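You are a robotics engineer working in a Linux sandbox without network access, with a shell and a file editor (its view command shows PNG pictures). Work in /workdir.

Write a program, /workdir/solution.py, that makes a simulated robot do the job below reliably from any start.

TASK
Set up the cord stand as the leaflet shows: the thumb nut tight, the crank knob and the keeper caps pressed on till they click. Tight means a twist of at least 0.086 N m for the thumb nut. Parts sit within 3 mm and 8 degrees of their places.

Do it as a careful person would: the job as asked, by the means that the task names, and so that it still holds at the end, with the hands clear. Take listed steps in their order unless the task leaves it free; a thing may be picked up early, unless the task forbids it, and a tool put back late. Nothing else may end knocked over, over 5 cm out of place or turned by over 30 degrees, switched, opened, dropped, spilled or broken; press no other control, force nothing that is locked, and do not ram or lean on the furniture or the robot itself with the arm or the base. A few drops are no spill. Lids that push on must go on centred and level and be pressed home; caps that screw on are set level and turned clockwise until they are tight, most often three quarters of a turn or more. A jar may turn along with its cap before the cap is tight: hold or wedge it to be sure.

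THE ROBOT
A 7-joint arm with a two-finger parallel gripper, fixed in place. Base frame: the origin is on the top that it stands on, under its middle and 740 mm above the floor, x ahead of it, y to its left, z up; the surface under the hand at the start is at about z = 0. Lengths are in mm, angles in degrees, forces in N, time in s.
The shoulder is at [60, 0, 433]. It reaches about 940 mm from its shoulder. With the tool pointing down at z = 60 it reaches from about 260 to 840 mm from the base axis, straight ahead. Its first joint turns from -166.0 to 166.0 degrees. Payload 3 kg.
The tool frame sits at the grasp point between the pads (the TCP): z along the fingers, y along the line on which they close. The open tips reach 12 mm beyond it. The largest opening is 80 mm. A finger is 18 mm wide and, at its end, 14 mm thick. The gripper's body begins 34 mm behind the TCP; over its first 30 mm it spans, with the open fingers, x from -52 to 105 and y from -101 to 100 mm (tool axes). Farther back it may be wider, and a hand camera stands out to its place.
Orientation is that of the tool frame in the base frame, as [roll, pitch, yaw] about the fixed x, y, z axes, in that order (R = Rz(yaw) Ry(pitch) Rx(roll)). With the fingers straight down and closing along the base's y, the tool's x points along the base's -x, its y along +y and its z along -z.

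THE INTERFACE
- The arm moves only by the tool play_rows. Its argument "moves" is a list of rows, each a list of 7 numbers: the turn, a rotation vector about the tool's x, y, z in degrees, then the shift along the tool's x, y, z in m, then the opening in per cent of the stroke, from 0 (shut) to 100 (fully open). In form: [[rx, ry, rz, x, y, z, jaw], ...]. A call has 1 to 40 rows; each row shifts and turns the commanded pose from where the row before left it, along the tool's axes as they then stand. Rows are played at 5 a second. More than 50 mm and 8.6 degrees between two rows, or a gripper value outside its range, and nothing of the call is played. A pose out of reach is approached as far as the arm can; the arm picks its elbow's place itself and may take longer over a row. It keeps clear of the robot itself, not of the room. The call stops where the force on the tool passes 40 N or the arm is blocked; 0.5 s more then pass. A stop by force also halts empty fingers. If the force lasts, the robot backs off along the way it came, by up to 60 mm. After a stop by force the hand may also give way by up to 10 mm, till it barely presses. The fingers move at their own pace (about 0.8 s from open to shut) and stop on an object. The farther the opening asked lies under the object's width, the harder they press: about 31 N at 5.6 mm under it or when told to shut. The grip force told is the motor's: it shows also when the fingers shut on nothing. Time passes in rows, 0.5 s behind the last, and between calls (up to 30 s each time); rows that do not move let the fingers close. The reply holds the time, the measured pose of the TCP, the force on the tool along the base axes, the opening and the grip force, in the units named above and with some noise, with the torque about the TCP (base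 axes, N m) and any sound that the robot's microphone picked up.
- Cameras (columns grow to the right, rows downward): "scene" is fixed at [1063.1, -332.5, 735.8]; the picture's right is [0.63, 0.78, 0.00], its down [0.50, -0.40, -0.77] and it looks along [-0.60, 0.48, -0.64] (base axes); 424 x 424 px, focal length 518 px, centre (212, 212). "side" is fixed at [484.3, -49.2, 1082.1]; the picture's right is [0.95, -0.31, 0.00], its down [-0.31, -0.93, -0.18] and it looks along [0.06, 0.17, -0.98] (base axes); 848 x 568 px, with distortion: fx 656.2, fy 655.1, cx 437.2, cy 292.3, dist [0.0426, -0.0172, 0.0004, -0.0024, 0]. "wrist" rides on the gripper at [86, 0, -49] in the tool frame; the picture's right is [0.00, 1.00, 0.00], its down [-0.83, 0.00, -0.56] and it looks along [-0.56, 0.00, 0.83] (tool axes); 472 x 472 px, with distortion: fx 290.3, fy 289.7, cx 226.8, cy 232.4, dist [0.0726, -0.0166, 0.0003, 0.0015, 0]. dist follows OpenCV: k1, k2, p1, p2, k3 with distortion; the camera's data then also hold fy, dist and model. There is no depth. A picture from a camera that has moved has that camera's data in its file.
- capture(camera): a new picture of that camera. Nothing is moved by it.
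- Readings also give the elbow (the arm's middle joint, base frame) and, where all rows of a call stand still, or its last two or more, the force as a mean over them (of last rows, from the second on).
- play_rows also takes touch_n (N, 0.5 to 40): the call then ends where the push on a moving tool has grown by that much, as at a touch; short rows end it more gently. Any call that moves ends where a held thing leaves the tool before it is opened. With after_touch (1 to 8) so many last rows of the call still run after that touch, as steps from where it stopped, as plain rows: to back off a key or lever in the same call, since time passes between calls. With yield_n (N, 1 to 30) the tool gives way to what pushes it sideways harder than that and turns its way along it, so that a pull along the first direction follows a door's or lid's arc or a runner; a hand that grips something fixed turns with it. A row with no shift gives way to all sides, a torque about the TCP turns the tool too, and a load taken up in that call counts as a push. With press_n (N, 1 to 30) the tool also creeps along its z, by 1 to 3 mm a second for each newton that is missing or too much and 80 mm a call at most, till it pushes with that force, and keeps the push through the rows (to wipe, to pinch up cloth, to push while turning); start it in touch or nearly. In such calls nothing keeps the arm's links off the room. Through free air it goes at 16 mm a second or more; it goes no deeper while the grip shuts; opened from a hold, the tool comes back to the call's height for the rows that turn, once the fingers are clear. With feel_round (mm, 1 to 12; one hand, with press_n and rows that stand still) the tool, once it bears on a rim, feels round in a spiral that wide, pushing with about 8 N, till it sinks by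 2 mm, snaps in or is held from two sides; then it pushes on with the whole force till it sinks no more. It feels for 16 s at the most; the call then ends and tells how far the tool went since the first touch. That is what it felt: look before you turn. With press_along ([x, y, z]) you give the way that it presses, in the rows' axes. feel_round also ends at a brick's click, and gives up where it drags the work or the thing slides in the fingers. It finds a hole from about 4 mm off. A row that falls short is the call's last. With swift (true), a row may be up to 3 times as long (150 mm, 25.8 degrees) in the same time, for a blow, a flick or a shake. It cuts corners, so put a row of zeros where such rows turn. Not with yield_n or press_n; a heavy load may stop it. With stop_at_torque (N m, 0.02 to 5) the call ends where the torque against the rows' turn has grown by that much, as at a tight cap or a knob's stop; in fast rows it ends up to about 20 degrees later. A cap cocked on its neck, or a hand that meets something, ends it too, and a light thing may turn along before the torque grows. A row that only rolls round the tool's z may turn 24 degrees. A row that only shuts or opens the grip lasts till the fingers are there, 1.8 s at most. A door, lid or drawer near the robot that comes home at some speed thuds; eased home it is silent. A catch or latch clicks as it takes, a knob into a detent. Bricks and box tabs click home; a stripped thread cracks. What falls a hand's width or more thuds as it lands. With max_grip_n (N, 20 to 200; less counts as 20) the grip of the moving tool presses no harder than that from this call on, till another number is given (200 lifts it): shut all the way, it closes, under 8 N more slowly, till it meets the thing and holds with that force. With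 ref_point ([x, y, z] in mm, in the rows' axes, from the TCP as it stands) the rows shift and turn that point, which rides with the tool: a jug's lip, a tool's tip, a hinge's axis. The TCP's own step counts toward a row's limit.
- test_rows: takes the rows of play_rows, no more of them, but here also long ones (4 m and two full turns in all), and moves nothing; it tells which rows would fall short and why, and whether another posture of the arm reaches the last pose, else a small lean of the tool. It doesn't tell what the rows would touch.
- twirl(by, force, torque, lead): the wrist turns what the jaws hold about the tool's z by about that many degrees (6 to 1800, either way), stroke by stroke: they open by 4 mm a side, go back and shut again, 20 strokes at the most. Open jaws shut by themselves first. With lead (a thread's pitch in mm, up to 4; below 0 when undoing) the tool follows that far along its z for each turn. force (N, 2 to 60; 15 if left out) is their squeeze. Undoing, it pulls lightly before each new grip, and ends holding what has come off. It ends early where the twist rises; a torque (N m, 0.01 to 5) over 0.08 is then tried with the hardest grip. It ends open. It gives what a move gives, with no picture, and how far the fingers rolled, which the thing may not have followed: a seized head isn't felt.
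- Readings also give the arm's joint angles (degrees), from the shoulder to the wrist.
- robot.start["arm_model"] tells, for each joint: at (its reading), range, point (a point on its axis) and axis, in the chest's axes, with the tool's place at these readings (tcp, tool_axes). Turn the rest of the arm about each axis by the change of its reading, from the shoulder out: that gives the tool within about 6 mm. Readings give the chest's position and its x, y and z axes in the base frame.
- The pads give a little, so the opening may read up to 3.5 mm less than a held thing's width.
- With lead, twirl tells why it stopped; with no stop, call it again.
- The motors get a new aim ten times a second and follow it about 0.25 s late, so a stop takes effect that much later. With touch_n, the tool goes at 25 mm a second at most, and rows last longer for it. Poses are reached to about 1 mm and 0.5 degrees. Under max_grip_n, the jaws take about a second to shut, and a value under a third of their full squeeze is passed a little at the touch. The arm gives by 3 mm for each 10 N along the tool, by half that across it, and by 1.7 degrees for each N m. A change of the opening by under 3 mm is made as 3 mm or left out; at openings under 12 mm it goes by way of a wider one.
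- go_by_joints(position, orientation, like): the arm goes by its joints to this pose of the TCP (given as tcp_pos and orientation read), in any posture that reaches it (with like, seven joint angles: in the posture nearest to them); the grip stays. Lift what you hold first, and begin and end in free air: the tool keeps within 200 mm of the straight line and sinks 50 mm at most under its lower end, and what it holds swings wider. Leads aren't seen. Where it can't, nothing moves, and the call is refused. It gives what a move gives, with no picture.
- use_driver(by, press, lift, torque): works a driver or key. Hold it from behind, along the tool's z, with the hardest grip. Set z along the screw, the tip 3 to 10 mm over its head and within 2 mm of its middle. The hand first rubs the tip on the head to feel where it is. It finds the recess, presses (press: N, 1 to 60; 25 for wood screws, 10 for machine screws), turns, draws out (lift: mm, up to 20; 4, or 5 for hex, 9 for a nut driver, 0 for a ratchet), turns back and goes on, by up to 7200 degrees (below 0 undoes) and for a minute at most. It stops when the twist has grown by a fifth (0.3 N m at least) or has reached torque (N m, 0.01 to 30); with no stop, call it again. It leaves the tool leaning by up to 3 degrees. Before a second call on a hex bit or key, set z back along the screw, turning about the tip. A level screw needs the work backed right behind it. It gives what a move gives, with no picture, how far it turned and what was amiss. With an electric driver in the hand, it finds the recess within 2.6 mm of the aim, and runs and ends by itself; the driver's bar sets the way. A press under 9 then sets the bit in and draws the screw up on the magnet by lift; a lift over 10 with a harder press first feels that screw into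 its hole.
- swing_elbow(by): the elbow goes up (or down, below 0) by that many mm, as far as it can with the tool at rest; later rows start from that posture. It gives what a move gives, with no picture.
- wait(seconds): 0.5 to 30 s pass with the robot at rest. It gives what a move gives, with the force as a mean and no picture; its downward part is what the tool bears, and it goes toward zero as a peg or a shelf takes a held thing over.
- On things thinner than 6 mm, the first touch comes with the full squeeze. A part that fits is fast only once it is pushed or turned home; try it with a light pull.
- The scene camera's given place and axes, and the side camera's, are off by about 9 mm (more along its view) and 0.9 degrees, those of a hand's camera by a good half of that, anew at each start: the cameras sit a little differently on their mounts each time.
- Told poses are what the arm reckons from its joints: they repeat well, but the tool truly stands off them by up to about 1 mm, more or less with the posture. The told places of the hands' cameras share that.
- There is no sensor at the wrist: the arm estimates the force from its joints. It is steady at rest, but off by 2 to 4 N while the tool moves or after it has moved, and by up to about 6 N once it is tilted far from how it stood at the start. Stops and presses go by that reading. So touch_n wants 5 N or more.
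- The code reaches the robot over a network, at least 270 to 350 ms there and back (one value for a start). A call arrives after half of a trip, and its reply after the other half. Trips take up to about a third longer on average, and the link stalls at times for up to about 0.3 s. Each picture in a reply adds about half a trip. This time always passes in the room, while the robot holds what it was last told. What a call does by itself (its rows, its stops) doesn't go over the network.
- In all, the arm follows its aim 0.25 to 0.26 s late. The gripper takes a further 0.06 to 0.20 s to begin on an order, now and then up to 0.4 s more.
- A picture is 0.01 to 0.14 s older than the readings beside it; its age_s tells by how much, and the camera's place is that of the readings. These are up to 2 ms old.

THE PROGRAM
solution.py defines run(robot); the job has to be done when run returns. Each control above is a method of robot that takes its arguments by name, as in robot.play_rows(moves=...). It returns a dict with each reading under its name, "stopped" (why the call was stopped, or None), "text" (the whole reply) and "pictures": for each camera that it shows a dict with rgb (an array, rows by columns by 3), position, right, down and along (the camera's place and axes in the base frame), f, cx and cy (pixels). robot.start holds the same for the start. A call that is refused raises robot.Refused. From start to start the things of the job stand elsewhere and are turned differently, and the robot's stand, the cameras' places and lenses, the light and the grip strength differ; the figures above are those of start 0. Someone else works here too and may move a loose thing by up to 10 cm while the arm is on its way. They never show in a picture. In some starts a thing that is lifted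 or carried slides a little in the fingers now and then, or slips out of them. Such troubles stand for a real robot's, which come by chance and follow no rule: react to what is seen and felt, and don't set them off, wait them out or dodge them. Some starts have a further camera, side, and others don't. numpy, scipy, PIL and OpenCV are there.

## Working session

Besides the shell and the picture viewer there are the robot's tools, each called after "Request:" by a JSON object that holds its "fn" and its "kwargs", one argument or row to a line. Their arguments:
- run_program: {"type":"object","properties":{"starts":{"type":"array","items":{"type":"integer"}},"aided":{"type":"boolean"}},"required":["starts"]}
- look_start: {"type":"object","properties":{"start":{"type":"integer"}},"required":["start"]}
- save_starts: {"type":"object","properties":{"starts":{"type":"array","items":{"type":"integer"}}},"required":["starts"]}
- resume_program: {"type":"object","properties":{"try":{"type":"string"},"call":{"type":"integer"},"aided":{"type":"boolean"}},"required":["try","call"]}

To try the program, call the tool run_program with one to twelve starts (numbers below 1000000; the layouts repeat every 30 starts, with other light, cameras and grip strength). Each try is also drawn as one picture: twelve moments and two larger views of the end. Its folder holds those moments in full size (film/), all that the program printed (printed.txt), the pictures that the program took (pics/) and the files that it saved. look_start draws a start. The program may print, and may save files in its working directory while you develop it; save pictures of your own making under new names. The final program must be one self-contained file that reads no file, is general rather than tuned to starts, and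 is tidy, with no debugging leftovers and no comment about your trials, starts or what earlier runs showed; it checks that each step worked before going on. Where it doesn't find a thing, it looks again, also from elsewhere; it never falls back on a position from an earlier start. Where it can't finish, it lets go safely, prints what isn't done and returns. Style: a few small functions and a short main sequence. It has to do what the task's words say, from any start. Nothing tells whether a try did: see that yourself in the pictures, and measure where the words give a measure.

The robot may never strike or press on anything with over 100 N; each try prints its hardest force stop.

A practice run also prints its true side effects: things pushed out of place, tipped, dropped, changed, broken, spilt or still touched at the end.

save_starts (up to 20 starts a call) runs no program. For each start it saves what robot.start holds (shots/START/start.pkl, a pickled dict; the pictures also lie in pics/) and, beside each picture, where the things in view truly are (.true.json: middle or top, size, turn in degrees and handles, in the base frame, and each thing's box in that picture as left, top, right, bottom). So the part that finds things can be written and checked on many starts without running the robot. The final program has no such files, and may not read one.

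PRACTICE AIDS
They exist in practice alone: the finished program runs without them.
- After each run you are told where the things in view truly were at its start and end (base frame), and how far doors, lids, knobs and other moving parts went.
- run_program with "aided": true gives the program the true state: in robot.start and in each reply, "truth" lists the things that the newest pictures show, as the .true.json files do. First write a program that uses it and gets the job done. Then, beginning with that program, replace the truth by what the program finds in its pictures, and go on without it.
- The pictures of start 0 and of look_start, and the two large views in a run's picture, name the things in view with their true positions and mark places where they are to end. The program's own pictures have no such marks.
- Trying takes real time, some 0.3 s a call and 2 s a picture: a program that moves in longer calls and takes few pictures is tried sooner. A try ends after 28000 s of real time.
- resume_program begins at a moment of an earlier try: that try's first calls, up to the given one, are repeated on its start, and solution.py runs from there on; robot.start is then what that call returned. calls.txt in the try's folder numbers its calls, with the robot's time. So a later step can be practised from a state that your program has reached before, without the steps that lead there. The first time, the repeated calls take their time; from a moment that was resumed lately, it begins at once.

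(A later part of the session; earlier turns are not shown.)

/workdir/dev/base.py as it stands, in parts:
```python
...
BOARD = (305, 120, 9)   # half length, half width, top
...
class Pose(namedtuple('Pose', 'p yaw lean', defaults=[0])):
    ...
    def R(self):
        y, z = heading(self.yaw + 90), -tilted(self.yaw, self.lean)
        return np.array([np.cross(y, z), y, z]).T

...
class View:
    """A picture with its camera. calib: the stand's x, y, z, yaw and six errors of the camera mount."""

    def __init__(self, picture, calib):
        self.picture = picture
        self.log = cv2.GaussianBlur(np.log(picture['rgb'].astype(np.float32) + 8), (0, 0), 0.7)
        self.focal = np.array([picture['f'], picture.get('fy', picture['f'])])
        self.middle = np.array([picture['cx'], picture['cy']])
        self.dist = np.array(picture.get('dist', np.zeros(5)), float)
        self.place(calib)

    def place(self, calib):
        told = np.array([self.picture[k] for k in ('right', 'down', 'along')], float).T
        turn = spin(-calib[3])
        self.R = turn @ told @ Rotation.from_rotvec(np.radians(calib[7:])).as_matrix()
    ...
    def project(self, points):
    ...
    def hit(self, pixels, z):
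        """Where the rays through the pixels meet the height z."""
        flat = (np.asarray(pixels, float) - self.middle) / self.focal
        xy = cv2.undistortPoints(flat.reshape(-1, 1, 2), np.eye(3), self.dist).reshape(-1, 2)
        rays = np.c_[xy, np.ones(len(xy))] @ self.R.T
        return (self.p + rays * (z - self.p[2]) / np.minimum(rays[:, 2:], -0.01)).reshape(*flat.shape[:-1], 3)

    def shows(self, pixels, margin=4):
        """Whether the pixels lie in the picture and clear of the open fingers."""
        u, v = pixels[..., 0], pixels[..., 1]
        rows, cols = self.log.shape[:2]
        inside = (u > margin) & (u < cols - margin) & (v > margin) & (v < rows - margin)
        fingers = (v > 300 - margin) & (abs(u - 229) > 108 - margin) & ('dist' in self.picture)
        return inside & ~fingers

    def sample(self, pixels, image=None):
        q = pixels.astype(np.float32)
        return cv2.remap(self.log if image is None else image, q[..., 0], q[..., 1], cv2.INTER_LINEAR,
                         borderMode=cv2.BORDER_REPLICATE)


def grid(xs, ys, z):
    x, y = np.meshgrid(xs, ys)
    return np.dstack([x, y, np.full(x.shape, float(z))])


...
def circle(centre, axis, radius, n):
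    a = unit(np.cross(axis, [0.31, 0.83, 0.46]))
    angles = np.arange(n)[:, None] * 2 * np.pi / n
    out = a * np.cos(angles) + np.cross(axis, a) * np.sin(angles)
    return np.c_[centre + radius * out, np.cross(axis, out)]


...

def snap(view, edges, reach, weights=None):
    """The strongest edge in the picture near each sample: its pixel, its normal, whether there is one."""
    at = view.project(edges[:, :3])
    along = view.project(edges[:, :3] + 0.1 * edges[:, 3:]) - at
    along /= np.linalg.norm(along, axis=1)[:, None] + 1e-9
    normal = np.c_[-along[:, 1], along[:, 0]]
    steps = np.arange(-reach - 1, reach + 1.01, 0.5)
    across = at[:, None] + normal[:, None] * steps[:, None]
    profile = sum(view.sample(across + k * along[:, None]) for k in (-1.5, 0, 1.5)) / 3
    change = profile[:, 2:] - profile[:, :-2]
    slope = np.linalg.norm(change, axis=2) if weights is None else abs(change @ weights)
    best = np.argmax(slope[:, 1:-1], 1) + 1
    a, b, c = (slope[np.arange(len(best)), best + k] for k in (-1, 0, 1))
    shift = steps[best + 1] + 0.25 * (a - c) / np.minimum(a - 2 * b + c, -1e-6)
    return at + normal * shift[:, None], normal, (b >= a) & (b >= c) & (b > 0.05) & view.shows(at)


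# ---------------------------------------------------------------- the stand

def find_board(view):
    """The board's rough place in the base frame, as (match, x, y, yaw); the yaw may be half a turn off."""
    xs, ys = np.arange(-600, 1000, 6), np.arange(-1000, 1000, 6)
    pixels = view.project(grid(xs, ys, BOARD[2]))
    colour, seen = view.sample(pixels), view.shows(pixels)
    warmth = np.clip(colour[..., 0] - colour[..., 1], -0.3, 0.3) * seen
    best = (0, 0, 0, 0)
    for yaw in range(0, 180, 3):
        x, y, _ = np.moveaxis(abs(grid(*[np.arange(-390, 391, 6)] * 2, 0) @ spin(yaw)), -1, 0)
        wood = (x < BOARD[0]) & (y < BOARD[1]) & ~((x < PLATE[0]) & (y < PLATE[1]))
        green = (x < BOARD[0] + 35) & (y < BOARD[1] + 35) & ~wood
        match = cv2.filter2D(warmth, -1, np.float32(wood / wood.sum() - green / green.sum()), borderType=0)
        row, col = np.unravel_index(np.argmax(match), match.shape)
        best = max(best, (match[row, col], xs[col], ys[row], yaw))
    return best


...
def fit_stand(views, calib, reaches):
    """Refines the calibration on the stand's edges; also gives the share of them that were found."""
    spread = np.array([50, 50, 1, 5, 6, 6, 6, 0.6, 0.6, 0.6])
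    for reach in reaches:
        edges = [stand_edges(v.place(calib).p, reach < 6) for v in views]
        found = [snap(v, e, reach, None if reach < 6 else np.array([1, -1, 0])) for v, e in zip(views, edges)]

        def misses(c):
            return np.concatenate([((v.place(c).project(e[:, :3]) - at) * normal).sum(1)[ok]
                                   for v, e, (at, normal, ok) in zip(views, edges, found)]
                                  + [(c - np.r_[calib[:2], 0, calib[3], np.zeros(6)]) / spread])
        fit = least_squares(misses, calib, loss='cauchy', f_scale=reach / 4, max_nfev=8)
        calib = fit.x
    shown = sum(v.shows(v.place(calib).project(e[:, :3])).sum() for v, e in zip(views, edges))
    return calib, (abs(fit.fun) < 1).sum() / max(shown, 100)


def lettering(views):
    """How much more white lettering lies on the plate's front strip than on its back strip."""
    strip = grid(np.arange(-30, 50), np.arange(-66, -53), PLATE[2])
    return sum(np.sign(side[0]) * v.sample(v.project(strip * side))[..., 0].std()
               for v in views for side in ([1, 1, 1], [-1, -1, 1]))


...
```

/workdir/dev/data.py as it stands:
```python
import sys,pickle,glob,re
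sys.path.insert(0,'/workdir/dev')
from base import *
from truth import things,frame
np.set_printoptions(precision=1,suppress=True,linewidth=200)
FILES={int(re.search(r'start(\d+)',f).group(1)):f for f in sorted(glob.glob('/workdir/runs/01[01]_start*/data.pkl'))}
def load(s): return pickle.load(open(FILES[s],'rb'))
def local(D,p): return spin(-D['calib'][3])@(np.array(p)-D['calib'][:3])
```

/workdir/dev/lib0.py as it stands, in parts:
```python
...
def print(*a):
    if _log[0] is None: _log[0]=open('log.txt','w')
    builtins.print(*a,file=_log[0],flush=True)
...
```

View /tmp/a.png

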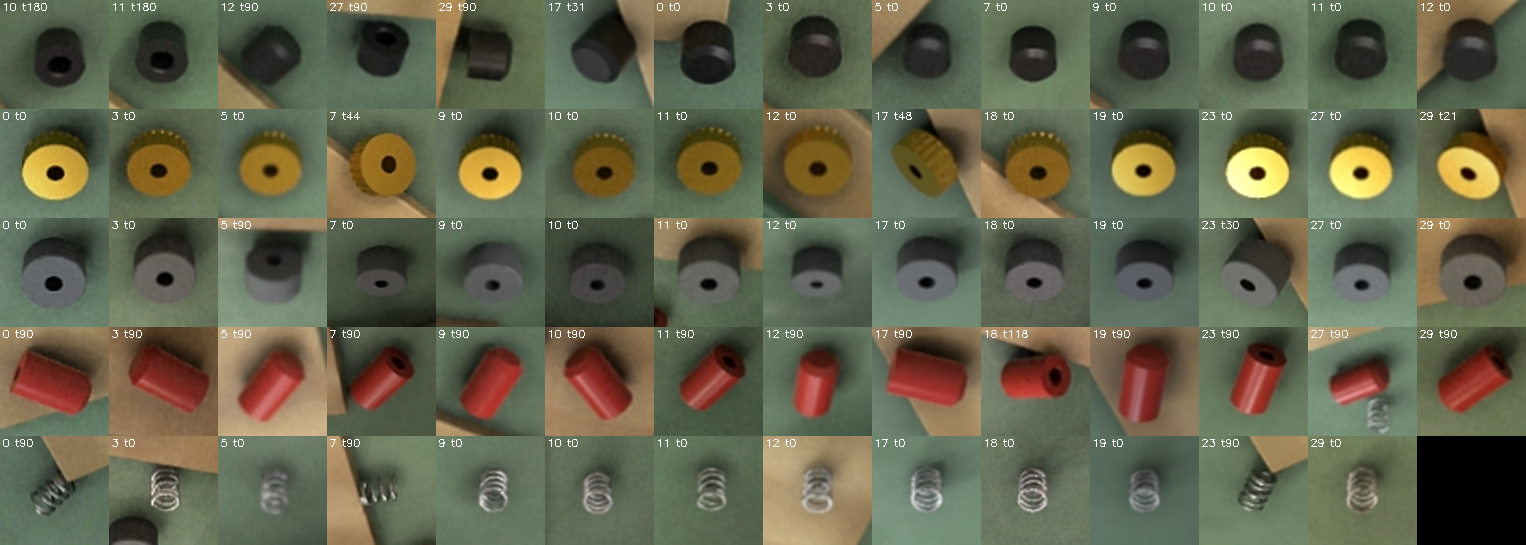

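```bash
cd /workdir/dev; python3 - <<'E'
from data import *
np.set_printoptions(precision=2)
def ab(c): return np.stack([c[...,0]-c[...,1],c[...,2]-c[...,1],c[...,1]],-1)
S={}
for s in sorted(FILES):
    D=load(s); V=[View(p,D['calib']) for p in D['cal']+D['survey']]
    def samp(P,V=V):
        o=[]
        for v in V:
            uv=v.project(P); o.append(v.sample(uv)[v.shows(uv)])
        return np.vstack(o)
    wood=samp(grid(np.arange(-280,280,4),np.arange(-112,-84,4),9)); table=samp(grid(np.arange(-280,280,6),np.arange(-300,-140,6),0))
    plate=samp(grid(np.arange(-120,120,6),np.arange(-70,70,6),21))
    w,t,p=[np.median(ab(x),0) for x in(wood,table,plate)]; ref=(w+t)/2
    print(s,'ref',ref,'wood',w-ref,'plate',p-ref,'sd w',(np.percentile(ab(wood),95,0)-np.percentile(ab(wood),5,0))/3.3,'sd t',(np.percentile(ab(table),95,0)-np.percentile(ab(table),5,0))/3.3)
    S.setdefault('wood',[]).append(ab(wood[::20])-ref); S.setdefault('table',[]).append(ab(table[::40])-ref); S.setdefault('plate',[]).append(ab(plate[::40])-ref)
    for t,pics,tt in D['close']:
        k=t['name'].split()[-1]; c=local(D,t['centre']); r={'spool':22,'wheel':30,'eye':2,'disc':10,'spring':4}.get(k,6)
        if k=='eye': c=c+[0,0,20]
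        for pic in pics:
            v=View(pic,D['calib']); rr=r*290/np.linalg.norm(v.p-c); g=np.linspace(-rr,rr,7)
            uv=v.project(c)+grid(g,g,0)[...,:2]; S.setdefault(k,[]).append(ab(v.sample(uv)).reshape(-1,3)-ref)
im=np.full((800,1500,3),255,np.uint8)
cols=dict(wood=(40,120,200),table=(0,200,0),plate=(0,90,0),spool=(255,0,0),wheel=(0,220,220),eye=(255,0,255),disc=(200,200,0),spring=(255,140,140),cap=(0,0,0),nut=(0,130,130),knob=(0,0,255),roller=(128,128,128))
for k,x in S.items():
    x=np.vstack(x)
    for a,b,l in x:
        cv2.circle(im,(int(300+a*300),int(300-b*260)),1,cols[k],-1); cv2.circle(im,(int(1300+l*220),int(300-(b+.27*a)*260)),1,cols[k],-1)
    print(k,np.percentile(x,5,0),np.median(x,0),np.percentile(x,95,0))
cv2.imwrite('/tmp/a.png',cv2.resize(im,None,fx=.8,fy=.8,interpolation=cv2.INTER_AREA))
E
```

```text
0 ref [-0.02 -0.24  5.  ] wood [ 0.16 -0.06  0.02] plate [-0.26  0.04 -0.36] sd w [0.02 0.05 0.11] sd t [0.02 0.02 0.1 ]
3 ref [ 0.05 -0.32  5.01] wood [ 0.17 -0.07 -0.01] plate [-0.26  0.04 -0.38] sd w [0.02 0.05 0.15] sd t [0.02 0.02 0.13]
5 ref [ 0.   -0.24  5.14] wood [ 0.16 -0.06 -0.  ] plate [-0.24  0.04 -0.39] sd w [0.02 0.04 0.14] sd t [0.02 0.02 0.13]
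7 ref [ 0.04 -0.3   4.97] wood [ 0.16 -0.06 -0.01] plate [-0.25  0.04 -0.39] sd w [0.02 0.04 0.15] sd t [0.01 0.01 0.15]
9 ref [ 0.02 -0.27  4.81] wood [ 0.16 -0.07  0.1 ] plate [-0.25  0.05 -0.17] sd w [0.02 0.05 0.21] sd t [0.06 0.06 0.48]
10 ref [ 0.03 -0.28  5.  ] wood [ 0.16 -0.06  0.01] plate [-0.25  0.04 -0.37] sd w [0.02 0.04 0.11] sd t [0.02 0.02 0.14]
11 ref [-0.01 -0.31  4.96] wood [ 0.16 -0.06  0.02] plate [-0.25  0.04 -0.34] sd w [0.02 0.04 0.13] sd t [0.02 0.02 0.23]
12 ref [-0.02 -0.27  5.03] wood [ 0.17 -0.06  0.01] plate [-0.25  0.05 -0.37] sd w [0.02 0.06 0.16] sd t [0.02 0.01 0.14]
17 ref [-0.02 -0.22  4.97] wood [ 0.17 -0.06  0.01] plate [-0.26  0.04 -0.37] sd w [0.02 0.05 0.18] sd t [0.01 0.02 0.12]
18 ref [ 0.05 -0.27  4.9 ] wood [ 0.17 -0.06 -0.  ] plate [-0.26  0.04 -0.35] sd w [0.02 0.05 0.18] sd t [0.02 0.01 0.1 ]
19 ref [-0.02 -0.21  4.92] wood [ 0.17 -0.06  0.  ] plate [-0.26  0.04 -0.39] sd w [0.03 0.05 0.16] sd t [0.01 0.02 0.09]
23 ref [-0.  -0.3  5. ] wood [ 0.17 -0.06  0.01] plate [-0.25  0.04 -0.37] sd w [0.02 0.05 0.12] sd t [0.02 0.02 0.1 ]
27 ref [-0.02 -0.24  5.04] wood [ 0.16 -0.06  0.01] plate [-0.25  0.04 -0.36] sd w [0.02 0.05 0.11] sd t [0.02 0.02 0.09]
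29 ref [ 0.07 -0.36  4.93] wood [ 0.16 -0.06  0.01] plate [-0.26  0.04 -0.39] sd w [0.02 0.05 0.11] sd t [0.02 0.02 0.08]
wood [ 0.14 -0.13 -0.25] [ 0.17 -0.06  0.01] [0.21 0.03 0.21]
table [-0.19  0.04 -0.64] [-0.16  0.06 -0.  ] [-0.09  0.1   0.17]
plate [-0.3   0.01 -0.72] [-0.25  0.04 -0.34] [-0.15  0.11 -0.09]
cap [-0.14  0.04 -1.61] [ 0.01  0.22 -1.15] [ 0.06  0.26 -0.53]
spool [-0.43  0.11 -0.9 ] [-0.28  0.64 -0.54] [0.07 0.74 0.27]
eye [ 0.24  0.17 -0.13] [0.29 0.19 0.01] [0.32 0.21 0.19]
nut [ 0.1  -0.97 -1.79] [ 0.26 -0.78 -0.35] [ 0.4  -0.41  0.4 ]
disc [-0.01  0.02 -0.75] [ 0.02  0.2  -0.12] [0.14 0.27 0.53]
wheel [-0.08 -1.05 -0.56] [ 0.26 -0.86 -0.13] [ 0.3  -0.02  0.1 ]
roller [-0.05  0.17 -1.66] [-0.01  0.25 -0.52] [ 0.03  0.28 -0.16]
knob [ 0.58 -0.02 -1.42] [ 0.98  0.11 -0.99] [ 1.13  0.21 -0.39]
spring [-0.12  0.07 -0.77] [-0.03  0.18 -0.35] [0.05 0.23 0.07]
```

```bash
cd /workdir/dev; python3 - <<'E'
import re
s=open('base.py').read()
# the stand stands on the table: no z in the calibration; colour reference kept with the view
s=s.replace('''    """A picture with its camera. calib: the stand's x, y, z, yaw and six errors of the camera mount."""

    def __init__(self, picture, calib):
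        self.picture = picture
        self.log = cv2.GaussianBlur(np.log(picture['rgb'].astype(np.float32) + 8), (0, 0), 0.7)
''','''    """A picture with its camera. calib: the stand's x, y, z, yaw and six errors of the camera mount."""

    def __init__(self, picture, calib):
        self.picture = picture
        self.log = np.log(cv2.GaussianBlur(picture['rgb'].astype(np.float32), (0, 0), 0.7) + 4)
''')
s=s.replace("spread = np.array([50, 50, 1, 5, 6, 6, 6, 0.6, 0.6, 0.6])","spread = np.array([50, 50, 0.02, 5, 6, 6, 6, 0.6, 0.6, 0.6])")
s=s.replace('''    def sample(self, pixels, image=None):
        q = pixels.astype(np.float32)
        return cv2.remap(self.log if image is None else image, q[..., 0], q[..., 1], cv2.INTER_LINEAR,
                         borderMode=cv2.BORDER_REPLICATE)
''','''    def at(self, points, image=None):
        return sample(self.log if image is None else image, self.project(points))


def sample(image, pixels):
    q = np.atleast_2d(pixels[..., 0]).astype(np.float32), np.atleast_2d(pixels[..., 1]).astype(np.float32)
    values = cv2.remap(image, *q, cv2.INTER_LINEAR, borderMode=cv2.BORDER_REPLICATE)
    return values.reshape(pixels.shape[:-1] + image.shape[2:])
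''')
s=s.replace("def snap(view, edges, reach, weights=None):","def snap(view, edges, reach, strength):")
s=s.replace('''    profile = sum(view.sample(across + k * along[:, None]) for k in (-1.5, 0, 1.5)) / 3
    change = profile[:, 2:] - profile[:, :-2]
    slope = np.linalg.norm(change, axis=2) if weights is None else abs(change @ weights)
''','''    profile = sum(sample(view.log, across + k * along[:, None]) for k in (-1.5, 0, 1.5)) / 3
    slope = strength(profile)
''')
s=s.replace("found = [snap(v, e, reach, None if reach < 6 else np.array([1, -1, 0])) for v, e in zip(views, edges)]","found = [snap(v, e, reach, any_edge if reach < 6 else wood_edge) for v, e in zip(views, edges)]")
s=s.replace('''# ---------------------------------------------------------------- the stand
''','''def any_edge(profile):
    return np.linalg.norm(profile[:, 2:] - profile[:, :-2], axis=2)


def wood_edge(profile):
    return abs((profile[:, 2:] - profile[:, :-2]) @ [1, -1, 0])


# ---------------------------------------------------------------- the stand
''')
s=s.replace("colour, seen = view.sample(pixels), view.shows(pixels)","colour, seen = sample(view.log, pixels), view.shows(pixels)")
s=s.replace("v.sample(v.project(strip * side))[..., 0].std()","v.at(strip * side)[..., 0].std()")
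open('base.py','w').write(s)
E
cat > vis.py <<'E'
from base import *

# radius, height, bore radius, bevel at the closed end, colour, grey level against the table
Kind = namedtuple('Kind', 'name radius height bore bevel colour tone')
EYE = Kind('guide eye', 9, 8, 4.5, 0, 'pink', None)
DISC = Kind('tension disc', 15, 6, 3.5, 0, 'grey', None)
SPRING = Kind('spring', 6, 16, 0, 0, 'grey', -0.1)
NUT = Kind('thumb nut', 12.5, 13, 3, 0, 'yellow', None)
ROLLER = Kind('pinch roller', 12, 14, 3.5, 0, 'grey', -0.4)
WHEEL = Kind('measuring wheel', 40, 12, 0, 0, 'yellow', None)
KNOB = Kind('crank knob', 8, 26, 3.5, 2, 'red', None)
SPOOL = Kind('cord spool', 25.5, 55, 4.5, 0, 'blue', None)
CAP = Kind('keeper cap', 10, 16, 4.5, 2, 'grey', -1.1)
KINDS = [EYE, DISC, SPRING, NUT, ROLLER, WHEEL, KNOB, SPOOL, CAP]


def floor_at(p):
    return BOARD[2] * ((abs(p[..., 0]) < BOARD[0]) & (abs(p[..., 1]) < BOARD[1]))


def reference_colour(views):
    """The colour half way between the board's and the table's: the pictures' white balance."""
    medians = []
    for points in grid(np.arange(-280, 280, 4), np.arange(-112, -84, 4), BOARD[2]), grid(np.arange(-280, 280, 6), np.arange(-300, -140, 6), 0):
        medians.append(np.median(np.vstack([v.at(points)[v.shows(v.project(points))] for v in views]), 0))
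    return np.mean(medians, 0)


def likeness(colours, name):
    """Above 0 where balanced log colours are of that name and not the table's or the board's."""
    red, blue = colours[..., 0] - colours[..., 1], colours[..., 2] - colours[..., 1]
    pale = blue + 0.36 * red
    return {'bare': lambda: np.minimum(0.11 - abs(pale), 0.33 - abs(red)) * 8,
            'grey': lambda: np.minimum(np.minimum(pale - 0.125, 0.19 - red), 0.45 - blue) * 8,
            'pink': lambda: np.minimum(np.minimum(pale - 0.16, red - 0.1), 0.5 - red) * 7,
            'red': lambda: np.minimum(red - 0.55, pale - 0.1) * 3,
            'yellow': lambda: (-0.17 - pale) * 5,
            'blue': lambda: (blue - 0.44) * 5}[name]()


class Part(namedtuple('Part', 'kind centre axis')):
    """A round part; its axis points from the open end to the closed one."""

    def rims(self, grow=0):
        k = self.kind
        profile = [(k.radius, -k.height / 2), (k.radius, k.height / 2 - k.bevel), (k.radius - k.bevel, k.height / 2)]
        return np.vstack([circle(self.centre + (h + grow * np.sign(h)) * self.axis, self.axis, r + grow, 32)[:, :3] for r, h in profile])

    def outline(self, view, n=48):
        """Edge samples round the part as the view sees it."""
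        points = self.rims()
        pixels = view.project(points)
        ring = cv2.convexHull(pixels.astype(np.float32), returnPoints=False)[:, 0]
        ring = np.r_[ring, ring[0]]
        length = np.r_[0, np.cumsum(np.linalg.norm(np.diff(pixels[ring], axis=0), axis=1))]
        spots = np.linspace(0, length[-1], n, endpoint=False)
        a, b = (np.array([np.interp(spots + d, length, c, period=length[-1]) for c in points[ring].T]).T for d in (-0.3, 0.3))
        return np.c_[(a + b) / 2, (b - a) / np.linalg.norm(b - a, axis=1)[:, None]]

    @property
    def tilt(self):
        return np.degrees(np.arccos(np.clip(self.axis[2], -1, 1)))


Sighting = namedtuple('Sighting', 'centre colour width tone distance')


def sightings(view, balance):
    """Small things of the parts' colours that lie on the table or the board."""
    colours = view.log - balance
    bare = likeness(colours, 'bare') > 0
    found = []
    for name in 'grey', 'yellow', 'red', 'blue', 'pink':
        mask = cv2.morphologyEx(np.uint8(likeness(colours, name) > 0), cv2.MORPH_CLOSE, np.ones((3, 3)))
        for contour in cv2.findContours(mask, cv2.RETR_EXTERNAL, cv2.CHAIN_APPROX_NONE)[0]:
            pixels = contour[:, 0].astype(float)
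            if len(pixels) < 12 or not view.shows(pixels, 2).all():
                continue
            middle = (pixels.min(0) + pixels.max(0)) / 2
            centre = view.hit(middle, {'blue': 60, 'pink': 47}.get(name, 12))
            distance = np.linalg.norm(centre - view.p)
            depth = (centre - view.p) @ view.R[:, 2]
            width = 2 * np.sqrt((cv2.contourArea(cv2.convexHull(contour)) + len(pixels) / 2) / np.pi * depth / distance) * depth / view.focal[0]
            out = pixels - middle
            around = pixels + 3 * out / np.linalg.norm(out, axis=1)[:, None]
            free = sample(np.float32(bare), around) > 0.5
            if not 7 < width < 90 or distance > 450 or (free.mean() < 0.4 and name != 'blue'):
                continue
            tone = np.percentile(sample(colours[..., 1], middle + out * 0.55), 70) - np.percentile(sample(colours[..., 1], around + out * 0.5), 70)
            found.append(Sighting(centre, name, width, tone, distance))
    return found
E
cat > t_sight.py <<'E'
from data import *
from vis import *
import collections
ST=collections.defaultdict(list); FP=[]
for s in sorted(FILES):
    D=load(s); V=[View(p,D['calib']) for p in D['cal']+D['survey']]
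    bal=reference_colour(V); S=sum([sightings(v,bal) for v in V],[])
    T=[(t['name'].split()[-1],local(D,t['centre'])) for t in D['truth'] if t['name'].split()[-1] in('spool','knob','cap','wheel','roller','spring','nut','eye','disc')]
    used=set(); line_=[]
    for k,p in T:
        col=[K.colour for K in KINDS if K.name.endswith(k)][0]
        m=[i for i,x in enumerate(S) if x.colour==col and np.linalg.norm((x.centre-p)[:2])<(30 if k=='spool' else 14)]
        used|=set(m); line_.append(f'{k}{len(m)}')
        if not m: print('  MISS',s,k,p)
        for i in m: ST[k].append((S[i].width,S[i].tone,S[i].distance,np.linalg.norm((S[i].centre-p)[:2])))
    fp=[x for i,x in enumerate(S) if i not in used and abs(x.centre[0])<520 and -385<x.centre[1]<230 and not(abs(x.centre[0])<132 and abs(x.centre[1])<75)]
    print(s,' '.join(sorted(line_)),'| FP',len(fp)); FP+=[(s,x) for x in fp]
np.set_printoptions(precision=2)
for k,x in ST.items(): print(k,*[np.percentile(np.array(x)[:,j],[0,5,50,95,100]) for j in(0,1,3)])
for s,x in FP:
    if x.colour!='pink' and not(x.colour=='blue' and x.width<35): print(s,x.colour,x.centre[:2].round(),round(x.width),round(float(x.tone),1),round(x.distance),end=' ; ')
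E
python3 t_sight.py
```

```text
0 cap1 cap2 cap5 disc1 disc2 eye4 eye5 knob3 nut4 roller2 spool1 spool3 spring3 wheel2 | FP 33
3 cap3 cap3 cap3 disc4 disc6 eye1 eye3 knob2 nut5 roller2 spool2 spool2 spring3 wheel3 | FP 31
5 cap2 cap4 cap4 disc4 disc6 eye1 eye2 knob3 nut5 roller3 spool2 spool5 spring2 wheel3 | FP 26
7 cap2 cap2 cap8 disc5 disc7 eye2 eye2 knob3 nut6 roller3 spool2 spool3 spring2 wheel3 | FP 30
9 cap2 cap2 cap4 disc3 disc4 eye1 eye3 knob2 nut6 roller2 spool1 spool2 spring2 wheel2 | FP 27
10 cap2 cap3 cap4 disc5 disc5 eye2 eye3 knob2 nut4 roller2 spool2 spool2 spring2 wheel3 | FP 28
11 cap2 cap4 cap5 disc5 disc7 eye2 eye2 knob3 nut4 roller3 spool1 spool2 spring2 wheel3 | FP 31
12 cap2 cap4 cap7 disc4 disc5 eye2 eye3 knob2 nut7 roller2 spool1 spool2 spring2 wheel3 | FP 23
17 cap2 cap3 cap5 disc1 disc2 eye4 eye4 knob4 nut6 roller3 spool1 spool2 spring2 wheel2 | FP 24
18 cap2 cap3 cap7 disc5 disc5 eye2 eye2 knob2 nut8 roller2 spool2 spool3 spring4 wheel3 | FP 27
19 cap1 cap2 cap5 disc2 disc2 eye4 eye5 knob5 nut2 roller2 spool1 spool3 spring2 wheel2 | FP 23
23 cap2 cap2 cap3 disc2 disc3 eye4 eye4 knob3 nut2 roller5 spool1 spool3 spring3 wheel2 | FP 39
27 cap2 cap2 cap2 disc3 disc3 eye4 eye4 knob2 nut5 roller3 spool1 spool3 spring2 wheel2 | FP 33
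29 cap3 cap4 cap4 disc1 disc2 eye4 eye4 knob3 nut5 roller2 spool1 spool1 spring2 wheel2 | FP 30
spool [23.29 27.84 46.1  52.79 53.51] [-0.8  -0.72 -0.41 -0.1   0.53] [ 0.58  0.78  2.49  9.12 27.49]
eye [13.02 13.46 14.85 17.66 18.33] [-0.28 -0.21  0.17  0.3   0.36] [0.22 0.68 1.34 3.42 5.18]
disc [22.5  24.11 30.63 33.24 33.95] [-0.4  -0.32  0.11  0.54  0.65] [ 0.33  1.16  6.97 12.77 13.32]
spring [ 7.73  9.68 14.2  16.89 20.57] [-0.24 -0.17 -0.05  0.17  0.23] [ 0.7   1.27  4.01  9.14 12.16]
wheel [75.21 75.59 82.82 87.51 88.08] [-0.05  0.01  0.08  0.14  0.15] [1.2  1.81 3.64 5.43 5.67]
roller [19.7  22.55 25.05 26.61 27.32] [-0.72 -0.39 -0.14  0.    0.05] [0.33 0.5  3.87 8.07 9.83]
nut [18.11 20.52 26.25 28.52 28.82] [-0.63 -0.47 -0.12  0.5   0.6 ] [ 0.26  0.67  2.56  8.48 11.25]
knob [18.07 19.92 22.97 24.98 25.29] [-1.   -0.92 -0.63 -0.19 -0.01] [ 0.4   1.25  3.72  9.47 13.44]
cap [11.57 13.34 16.87 19.26 21.24] [-1.3  -1.1  -0.84 -0.27 -0.12] [ 0.22  0.65  2.08  8.62 13.41]
0 yellow [-155.  215.] 11 0.1 437 ; 0 grey [-114. -107.] 16 -0.1 287 ; 0 grey [139.  39.] 10 -0.1 279 ; 0 grey [-134.   71.] 11 0.2 247 ; 0 grey [107.  85.] 12 -0.0 250 ; 0 grey [-187.  -79.] 16 -0.3 395 ; 0 grey [-187.   32.] 17 0.0 371 ; 0 yellow [-202. -167.] 10 -1.8 444 ; 0 yellow [  68. -167.] 7 -1.6 322 ; 0 grey [-256.  -57.] 7 0.2 329 ; 0 grey [-170.  -53.] 11 0.1 340 ; 0 grey [-298.  142.] 68 -0.5 238 ; 0 yellow [-259.   -2.] 10 -1.1 292 ; 0 grey [-34.  88.] 11 -0.1 344 ; 0 yellow [220. -21.] 7 -1.4 343 ; 0 yellow [163. -23.] 9 -1.1 303 ; 0 yellow [  52. -183.] 10 -1.7 394 ; 0 grey [-317. -114.] 14 -1.0 355 ; 0 grey [-181. -384.] 10 -0.0 397 ; 0 grey [-146.  -10.] 11 -0.2 242 ; 3 grey [-155.  -29.] 7 -0.2 442 ; 3 grey [141.  88.] 14 -0.0 342 ; 3 grey [-128.  123.] 19 0.0 327 ; 3 grey [-133.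   13.] 11 0.3 257 ; 3 grey [-167.   71.] 19 -0.3 310 ; 3 grey [-144. -126.] 15 -0.9 326 ; 3 grey [  43. -111.] 10 0.1 254 ; 3 grey [ 44. -89.] 9 0.0 238 ; 3 grey [ 95. -83.] 9 0.5 239 ; 3 yellow [-210. -183.] 9 -1.8 403 ; 3 yellow [-132. -110.] 11 -1.7 310 ; 3 grey [248. -23.] 23 -0.2 431 ; 3 grey [159.   7.] 16 0.2 355 ; 3 grey [-89. -89.] 13 0.4 266 ; 3 yellow [220. -21.] 9 -1.2 409 ; 3 yellow [166. -24.] 9 -1.2 366 ; 3 grey [-257.   97.] 77 0.4 274 ; 3 grey [-161.   80.] 11 -0.1 330 ; 3 grey [-163.  -32.] 10 -0.3 305 ; 3 grey [-10. 217.] 9 -0.2 356 ; 3 grey [204. 223.] 8 -0.0 385 ; 5 grey [144.  77.] 12 0.1 345 ; 5 grey [-120.  114.] 13 0.1 312 ; 5 yellow [164. -23.] 8 -1.0 318 ; 5 grey [-166.   74.] 12 -0.2 317 ; 5 grey [ 83. -82.] 8 0.4 244 ; 5 grey [152.  -7.] 13 0.1 356 ; 5 grey [-98. -99.] 14 0.3 301 ; 5 grey [-13. 124.] 75 -0.2 251 ; 5 grey [-266.   54.] 75 -0.1 281 ; 5 grey [-155.   86.] 9 -0.1 344 ; 5 grey [-157.  -24.] 8 -0.3 312 ; 5 grey [236. 224.] 8 -0.1 410 ; 7 grey [137.  86.] 12 0.2 342 ; 7 grey [-130.  120.] 16 -0.0 330 ; 7 grey [-132.    8.] 10 0.3 262 ; 7 grey [ 92. -83.] 7 0.4 248 ; 7 yellow [  72. -110.] 12 -1.7 264 ; 7 grey [155.   5.] 13 0.1 358 ; 7 grey [-91. -87.] 13 0.5 276 ; 7 yellow [217. -21.] 11 -1.1 411 ; 7 yellow [165. -24.] 9 -1.3 371 ; 7 yellow [  69. -111.] 10 -1.7 342 ; 7 grey [-276.   57.] 74 -0.3 277 ; 7 grey [-184.   81.] 76 -0.3 266 ; 7 yellow [-370. -153.] 7 -1.7 337 ; 7 yellow [-307.  -78.] 7 -2.0 282 ; 7 grey [-161.  -35.] 8 -0.3 314 ; 7 yellow [  80. -112.] 8 -1.5 289 ; 7 yellow [218. -20.] 8 -1.3 262 ; 7 yellow [163. -23.] 10 -1.2 232 ; 7 yellow [171.  -6.] 7 -0.6 234 ; 9 grey [-143.  -17.] 8 -0.1 426 ; 9 grey [157.  71.] 14 0.0 355 ; 9 grey [-166.   79.] 12 -0.0 308 ; 9 grey [-199. -125.] 14 -1.0 379 ; 9 grey [-199.  -94.]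 23 -0.2 363 ; 9 grey [ 82. -76.] 8 0.8 226 ; 9 yellow [-179. -109.] 8 -1.7 356 ; 9 grey [130. -76.] 9 0.4 362 ; 9 grey [-105. -106.] 16 -0.0 311 ; 9 grey [-150.   97.] 10 0.1 340 ; 9 grey [-151.  -16.] 9 -0.2 297 ; 9 grey [ 85. -99.] 8 0.3 375 ; 9 grey [ 24. -78.] 17 0.3 360 ; 9 yellow [161. 204.] 19 -0.3 260 ; 9 yellow [199. -28.] 8 -1.2 378 ; 9 grey [ 106. -372.] 25 -0.1 426 ; 9 yellow [164. -22.] 10 -1.1 342 ; 10 grey [126.  87.] 13 0.2 334 ; 10 grey [-143.   12.] 11 0.1 283 ; 10 yellow [164. -23.] 8 -0.9 299 ; 10 grey [-163.   65.] 16 -0.3 312 ; 10 grey [100. -83.] 8 0.5 256 ; 10 grey [162.  13.] 12 -0.2 367 ; 10 grey [-85. -76.] 11 0.5 260 ; 10 yellow [164. -22.] 8 -1.3 372 ; 10 grey [-286.  114.] 77 0.3 298 ; 10 grey [-162.   68.] 10 -0.2 334 ; 10 grey [-164.  -42.] 10 -0.2 322 ; 10 yellow [-38. 219.] 13 0.1 356 ; 10 grey [-164.   25.] 14 -0.1 390 ; 11 yellow [ -14. -210.] 7 -1.5 419 ; 11 grey [139.  81.] 13 0.0 335 ; 11 grey [-129.  117.] 15 0.0 316 ; 11 yellow [164. -22.] 10 -1.1 305 ; 11 grey [-167.   69.] 15 -0.3 310 ; 11 grey [ 91. -85.] 8 0.5 248 ; 11 grey [135. -66.] 7 -0.1 360 ; 11 grey [154.   1.] 14 0.2 354 ; 11 grey [-93. -96.] 13 0.4 283 ; 11 yellow [218. -23.] 10 -1.1 408 ; 11 yellow [165. -24.] 8 -1.3 368 ; 11 yellow [ -26. -206.] 10 -1.8 368 ; 11 grey [-160.   80.] 11 -0.1 331 ; 11 grey [-53. 224.] 8 -0.2 372 ; 11 grey [-162.  -31.] 9 -0.3 306 ; 11 yellow [-203. -144.] 8 -1.2 347 ; 11 yellow [219. -21.] 10 -1.3 255 ; 11 yellow [164. -23.] 9 -1.2 225 ; 11 yellow [ 312. -258.] 7 -0.2 445 ; 12 grey [-148.   63.] 7 -0.1 440 ; 12 grey [-136.  118.] 16 0.0 328 ; 12 grey [-140.    6.] 11 0.1 264 ; 12 grey [-174.   70.] 14 -0.2 318 ; 12 grey [ 44. -99.] 21 0.1 260 ; 12 grey [ 93. -87.] 9 0.4 255 ; 12 grey [161.   2.] 13 -0.1 361 ; 12 grey [-90. -89.] 12 0.4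 273 ; 12 yellow [220. -22.] 7 -1.3 412 ; 12 grey [-239.  165.] 78 0.3 420 ; 12 grey [-164.   74.] 9 -0.1 333 ; 12 grey [-164.  -38.] 9 -0.3 314 ; 17 grey [-196.   37.] 72 -0.4 371 ; 17 yellow [-101.  226.] 10 0.0 445 ; 17 grey [136. -78.] 8 0.3 333 ; 17 grey [-113. -103.] 18 -0.3 279 ; 17 grey [142.  42.] 10 -0.1 280 ; 17 grey [-135.   75.] 12 0.1 246 ; 17 grey [107.  91.] 13 -0.0 251 ; 17 grey [-185.  -78.] 18 -0.3 391 ; 17 grey [-259.  -61.] 10 0.2 332 ; 17 grey [-293.   32.] 77 -0.3 274 ; 17 grey [-40.  83.] 16 -0.3 337 ; 17 grey [-202.  226.] 8 -0.2 375 ; 17 grey [-180.   46.] 76 -0.2 262 ; 18 grey [-131.  122.] 18 0.1 328 ; 18 grey [-134.   10.] 12 0.3 259 ; 18 grey [ 96. -88.] 9 0.6 251 ; 18 yellow [  75. -101.] 11 -1.5 257 ; 18 grey [163.   4.] 15 0.0 365 ; 18 grey [-88. -87.] 14 0.3 271 ; 18 yellow [220. -22.] 8 -1.5 416 ; 18 yellow [164. -23.] 9 -1.3 372 ; 18 yellow [  70. -103.] 9 -1.8 337 ; 18 grey [-212.   81.] 76 -0.3 261 ; 18 grey [-162.   78.] 11 -0.0 333 ; 18 grey [-166.  -35.] 9 -0.3 313 ; 18 yellow [ 365. -312.] 21 -0.2 397 ; 18 yellow [ 350. -329.] 11 -0.1 397 ; 19 grey [136. -78.] 8 0.2 341 ; 19 grey [-110. -107.] 17 -0.2 287 ; 19 grey [141.  43.] 9 -0.1 287 ; 19 grey [104.  91.] 12 0.0 257 ; 19 grey [-193.  -84.] 16 -0.3 407 ; 19 grey [-258.  -60.] 8 0.2 339 ; 19 grey [-172.  -61.] 8 0.1 353 ; 19 grey [-265.   50.] 76 -0.1 271 ; 19 grey [-183.   43.] 80 -0.1 287 ; 19 grey [-40.  86.] 14 -0.5 348 ; 19 grey [-193.   81.] 77 0.3 286 ; 19 yellow [218. -22.] 8 -1.3 350 ; 19 grey [-149.  -17.] 11 -0.3 242 ; 23 grey [-194.   73.] 72 -0.3 384 ; 23 yellow [-12. 224.] 22 -0.3 450 ; 23 grey [131. -81.] 9 0.3 339 ; 23 grey [-115. -107.] 18 -0.3 297 ; 23 grey [138.  40.] 10 -0.0 286 ; 23 grey [101.  94.] 12 -0.0 265 ; 23 grey [-189.  -75.] 18 -0.3 412 ; 23 grey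 [-176.  -60.] 9 0.2 349 ; 23 grey [-286.   60.] 75 -0.3 270 ; 23 grey [-171.   47.] 81 -0.1 286 ; 23 yellow [-281. -166.] 13 -1.8 423 ; 23 yellow [-291.  -46.] 10 -1.7 333 ; 23 yellow [-260.   -6.] 10 -1.0 304 ; 23 grey [-38.  81.] 16 -0.3 351 ; 23 grey [-228.  221.] 8 -0.1 375 ; 23 grey [-178.   85.] 77 0.2 291 ; 23 grey [ 95. 207.] 8 -0.0 370 ; 23 grey [134.  45.] 8 0.1 309 ; 23 yellow [217. -21.] 9 -1.3 355 ; 23 yellow [ 72. 228.] 7 0.2 376 ; 23 yellow [163. -23.] 10 -1.2 317 ; 23 yellow [163. -17.] 9 -0.9 373 ; 23 yellow [ -46. -213.] 7 -1.7 334 ; 23 grey [-303.   10.] 8 0.2 329 ; 27 grey [128. -79.] 8 0.3 336 ; 27 grey [148. -15.] 15 0.3 320 ; 27 grey [-117. -108.] 16 -0.3 300 ; 27 grey [139.  39.] 9 -0.0 289 ; 27 grey [-184.    1.] 19 -0.0 302 ; 27 grey [108.  93.] 12 0.0 274 ; 27 grey [-188.  -71.] 17 -0.2 405 ; 27 grey [-187.   38.] 19 -0.1 387 ; 27 grey [-178.  -56.] 7 0.1 339 ; 27 grey [-290.   91.] 73 -0.3 261 ; 27 yellow [-213. -138.] 10 -1.6 395 ; 27 yellow [-258.   -4.] 7 -0.7 301 ; 27 grey [-30.  81.] 12 0.1 356 ; 27 grey [-210.  214.] 7 -0.2 366 ; 27 yellow [-206.  227.] 13 0.1 376 ; 27 grey [114. 221.] 8 -0.1 383 ; 27 grey [133.  40.] 9 0.2 308 ; 27 grey [-305.   26.] 9 0.3 378 ; 29 grey [140. -74.] 9 0.2 338 ; 29 grey [  44. -110.] 9 0.1 304 ; 29 grey [ 40. -88.] 12 0.0 289 ; 29 grey [-106. -107.] 16 0.4 274 ; 29 grey [141.  47.] 10 -0.1 283 ; 29 grey [-135.   80.] 12 0.1 252 ; 29 grey [96. 92.] 13 -0.0 247 ; 29 grey [-188.  -87.] 17 -0.3 400 ; 29 yellow [-120. -176.] 14 -1.7 401 ; 29 yellow [96. 77.] 7 -0.3 220 ; 29 grey [-254.  -62.] 11 0.2 345 ; 29 grey [-287.  130.] 69 -0.3 238 ; 29 yellow [-427. -139.] 12 -0.0 423 ; 29 yellow [-260.   -4.] 10 -0.9 304 ; 29 yellow [-227.   -5.] 13 -1.7 311 ; 29 yellow [-195.   -7.] 8 -0.5 320 ; 29 grey [-45.  96.]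 14 -0.4 346 ; 29 yellow [215. -23.] 12 -0.9 338 ; 29 yellow [163. -23.] 9 -1.3 303 ; 29 yellow [-221.  -14.] 12 -1.5 374 ; /workdir/dev/vis.py:85: RuntimeWarning: invalid value encountered in divide
  around = pixels + 3 * out / np.linalg.norm(out, axis=1)[:, None]
```

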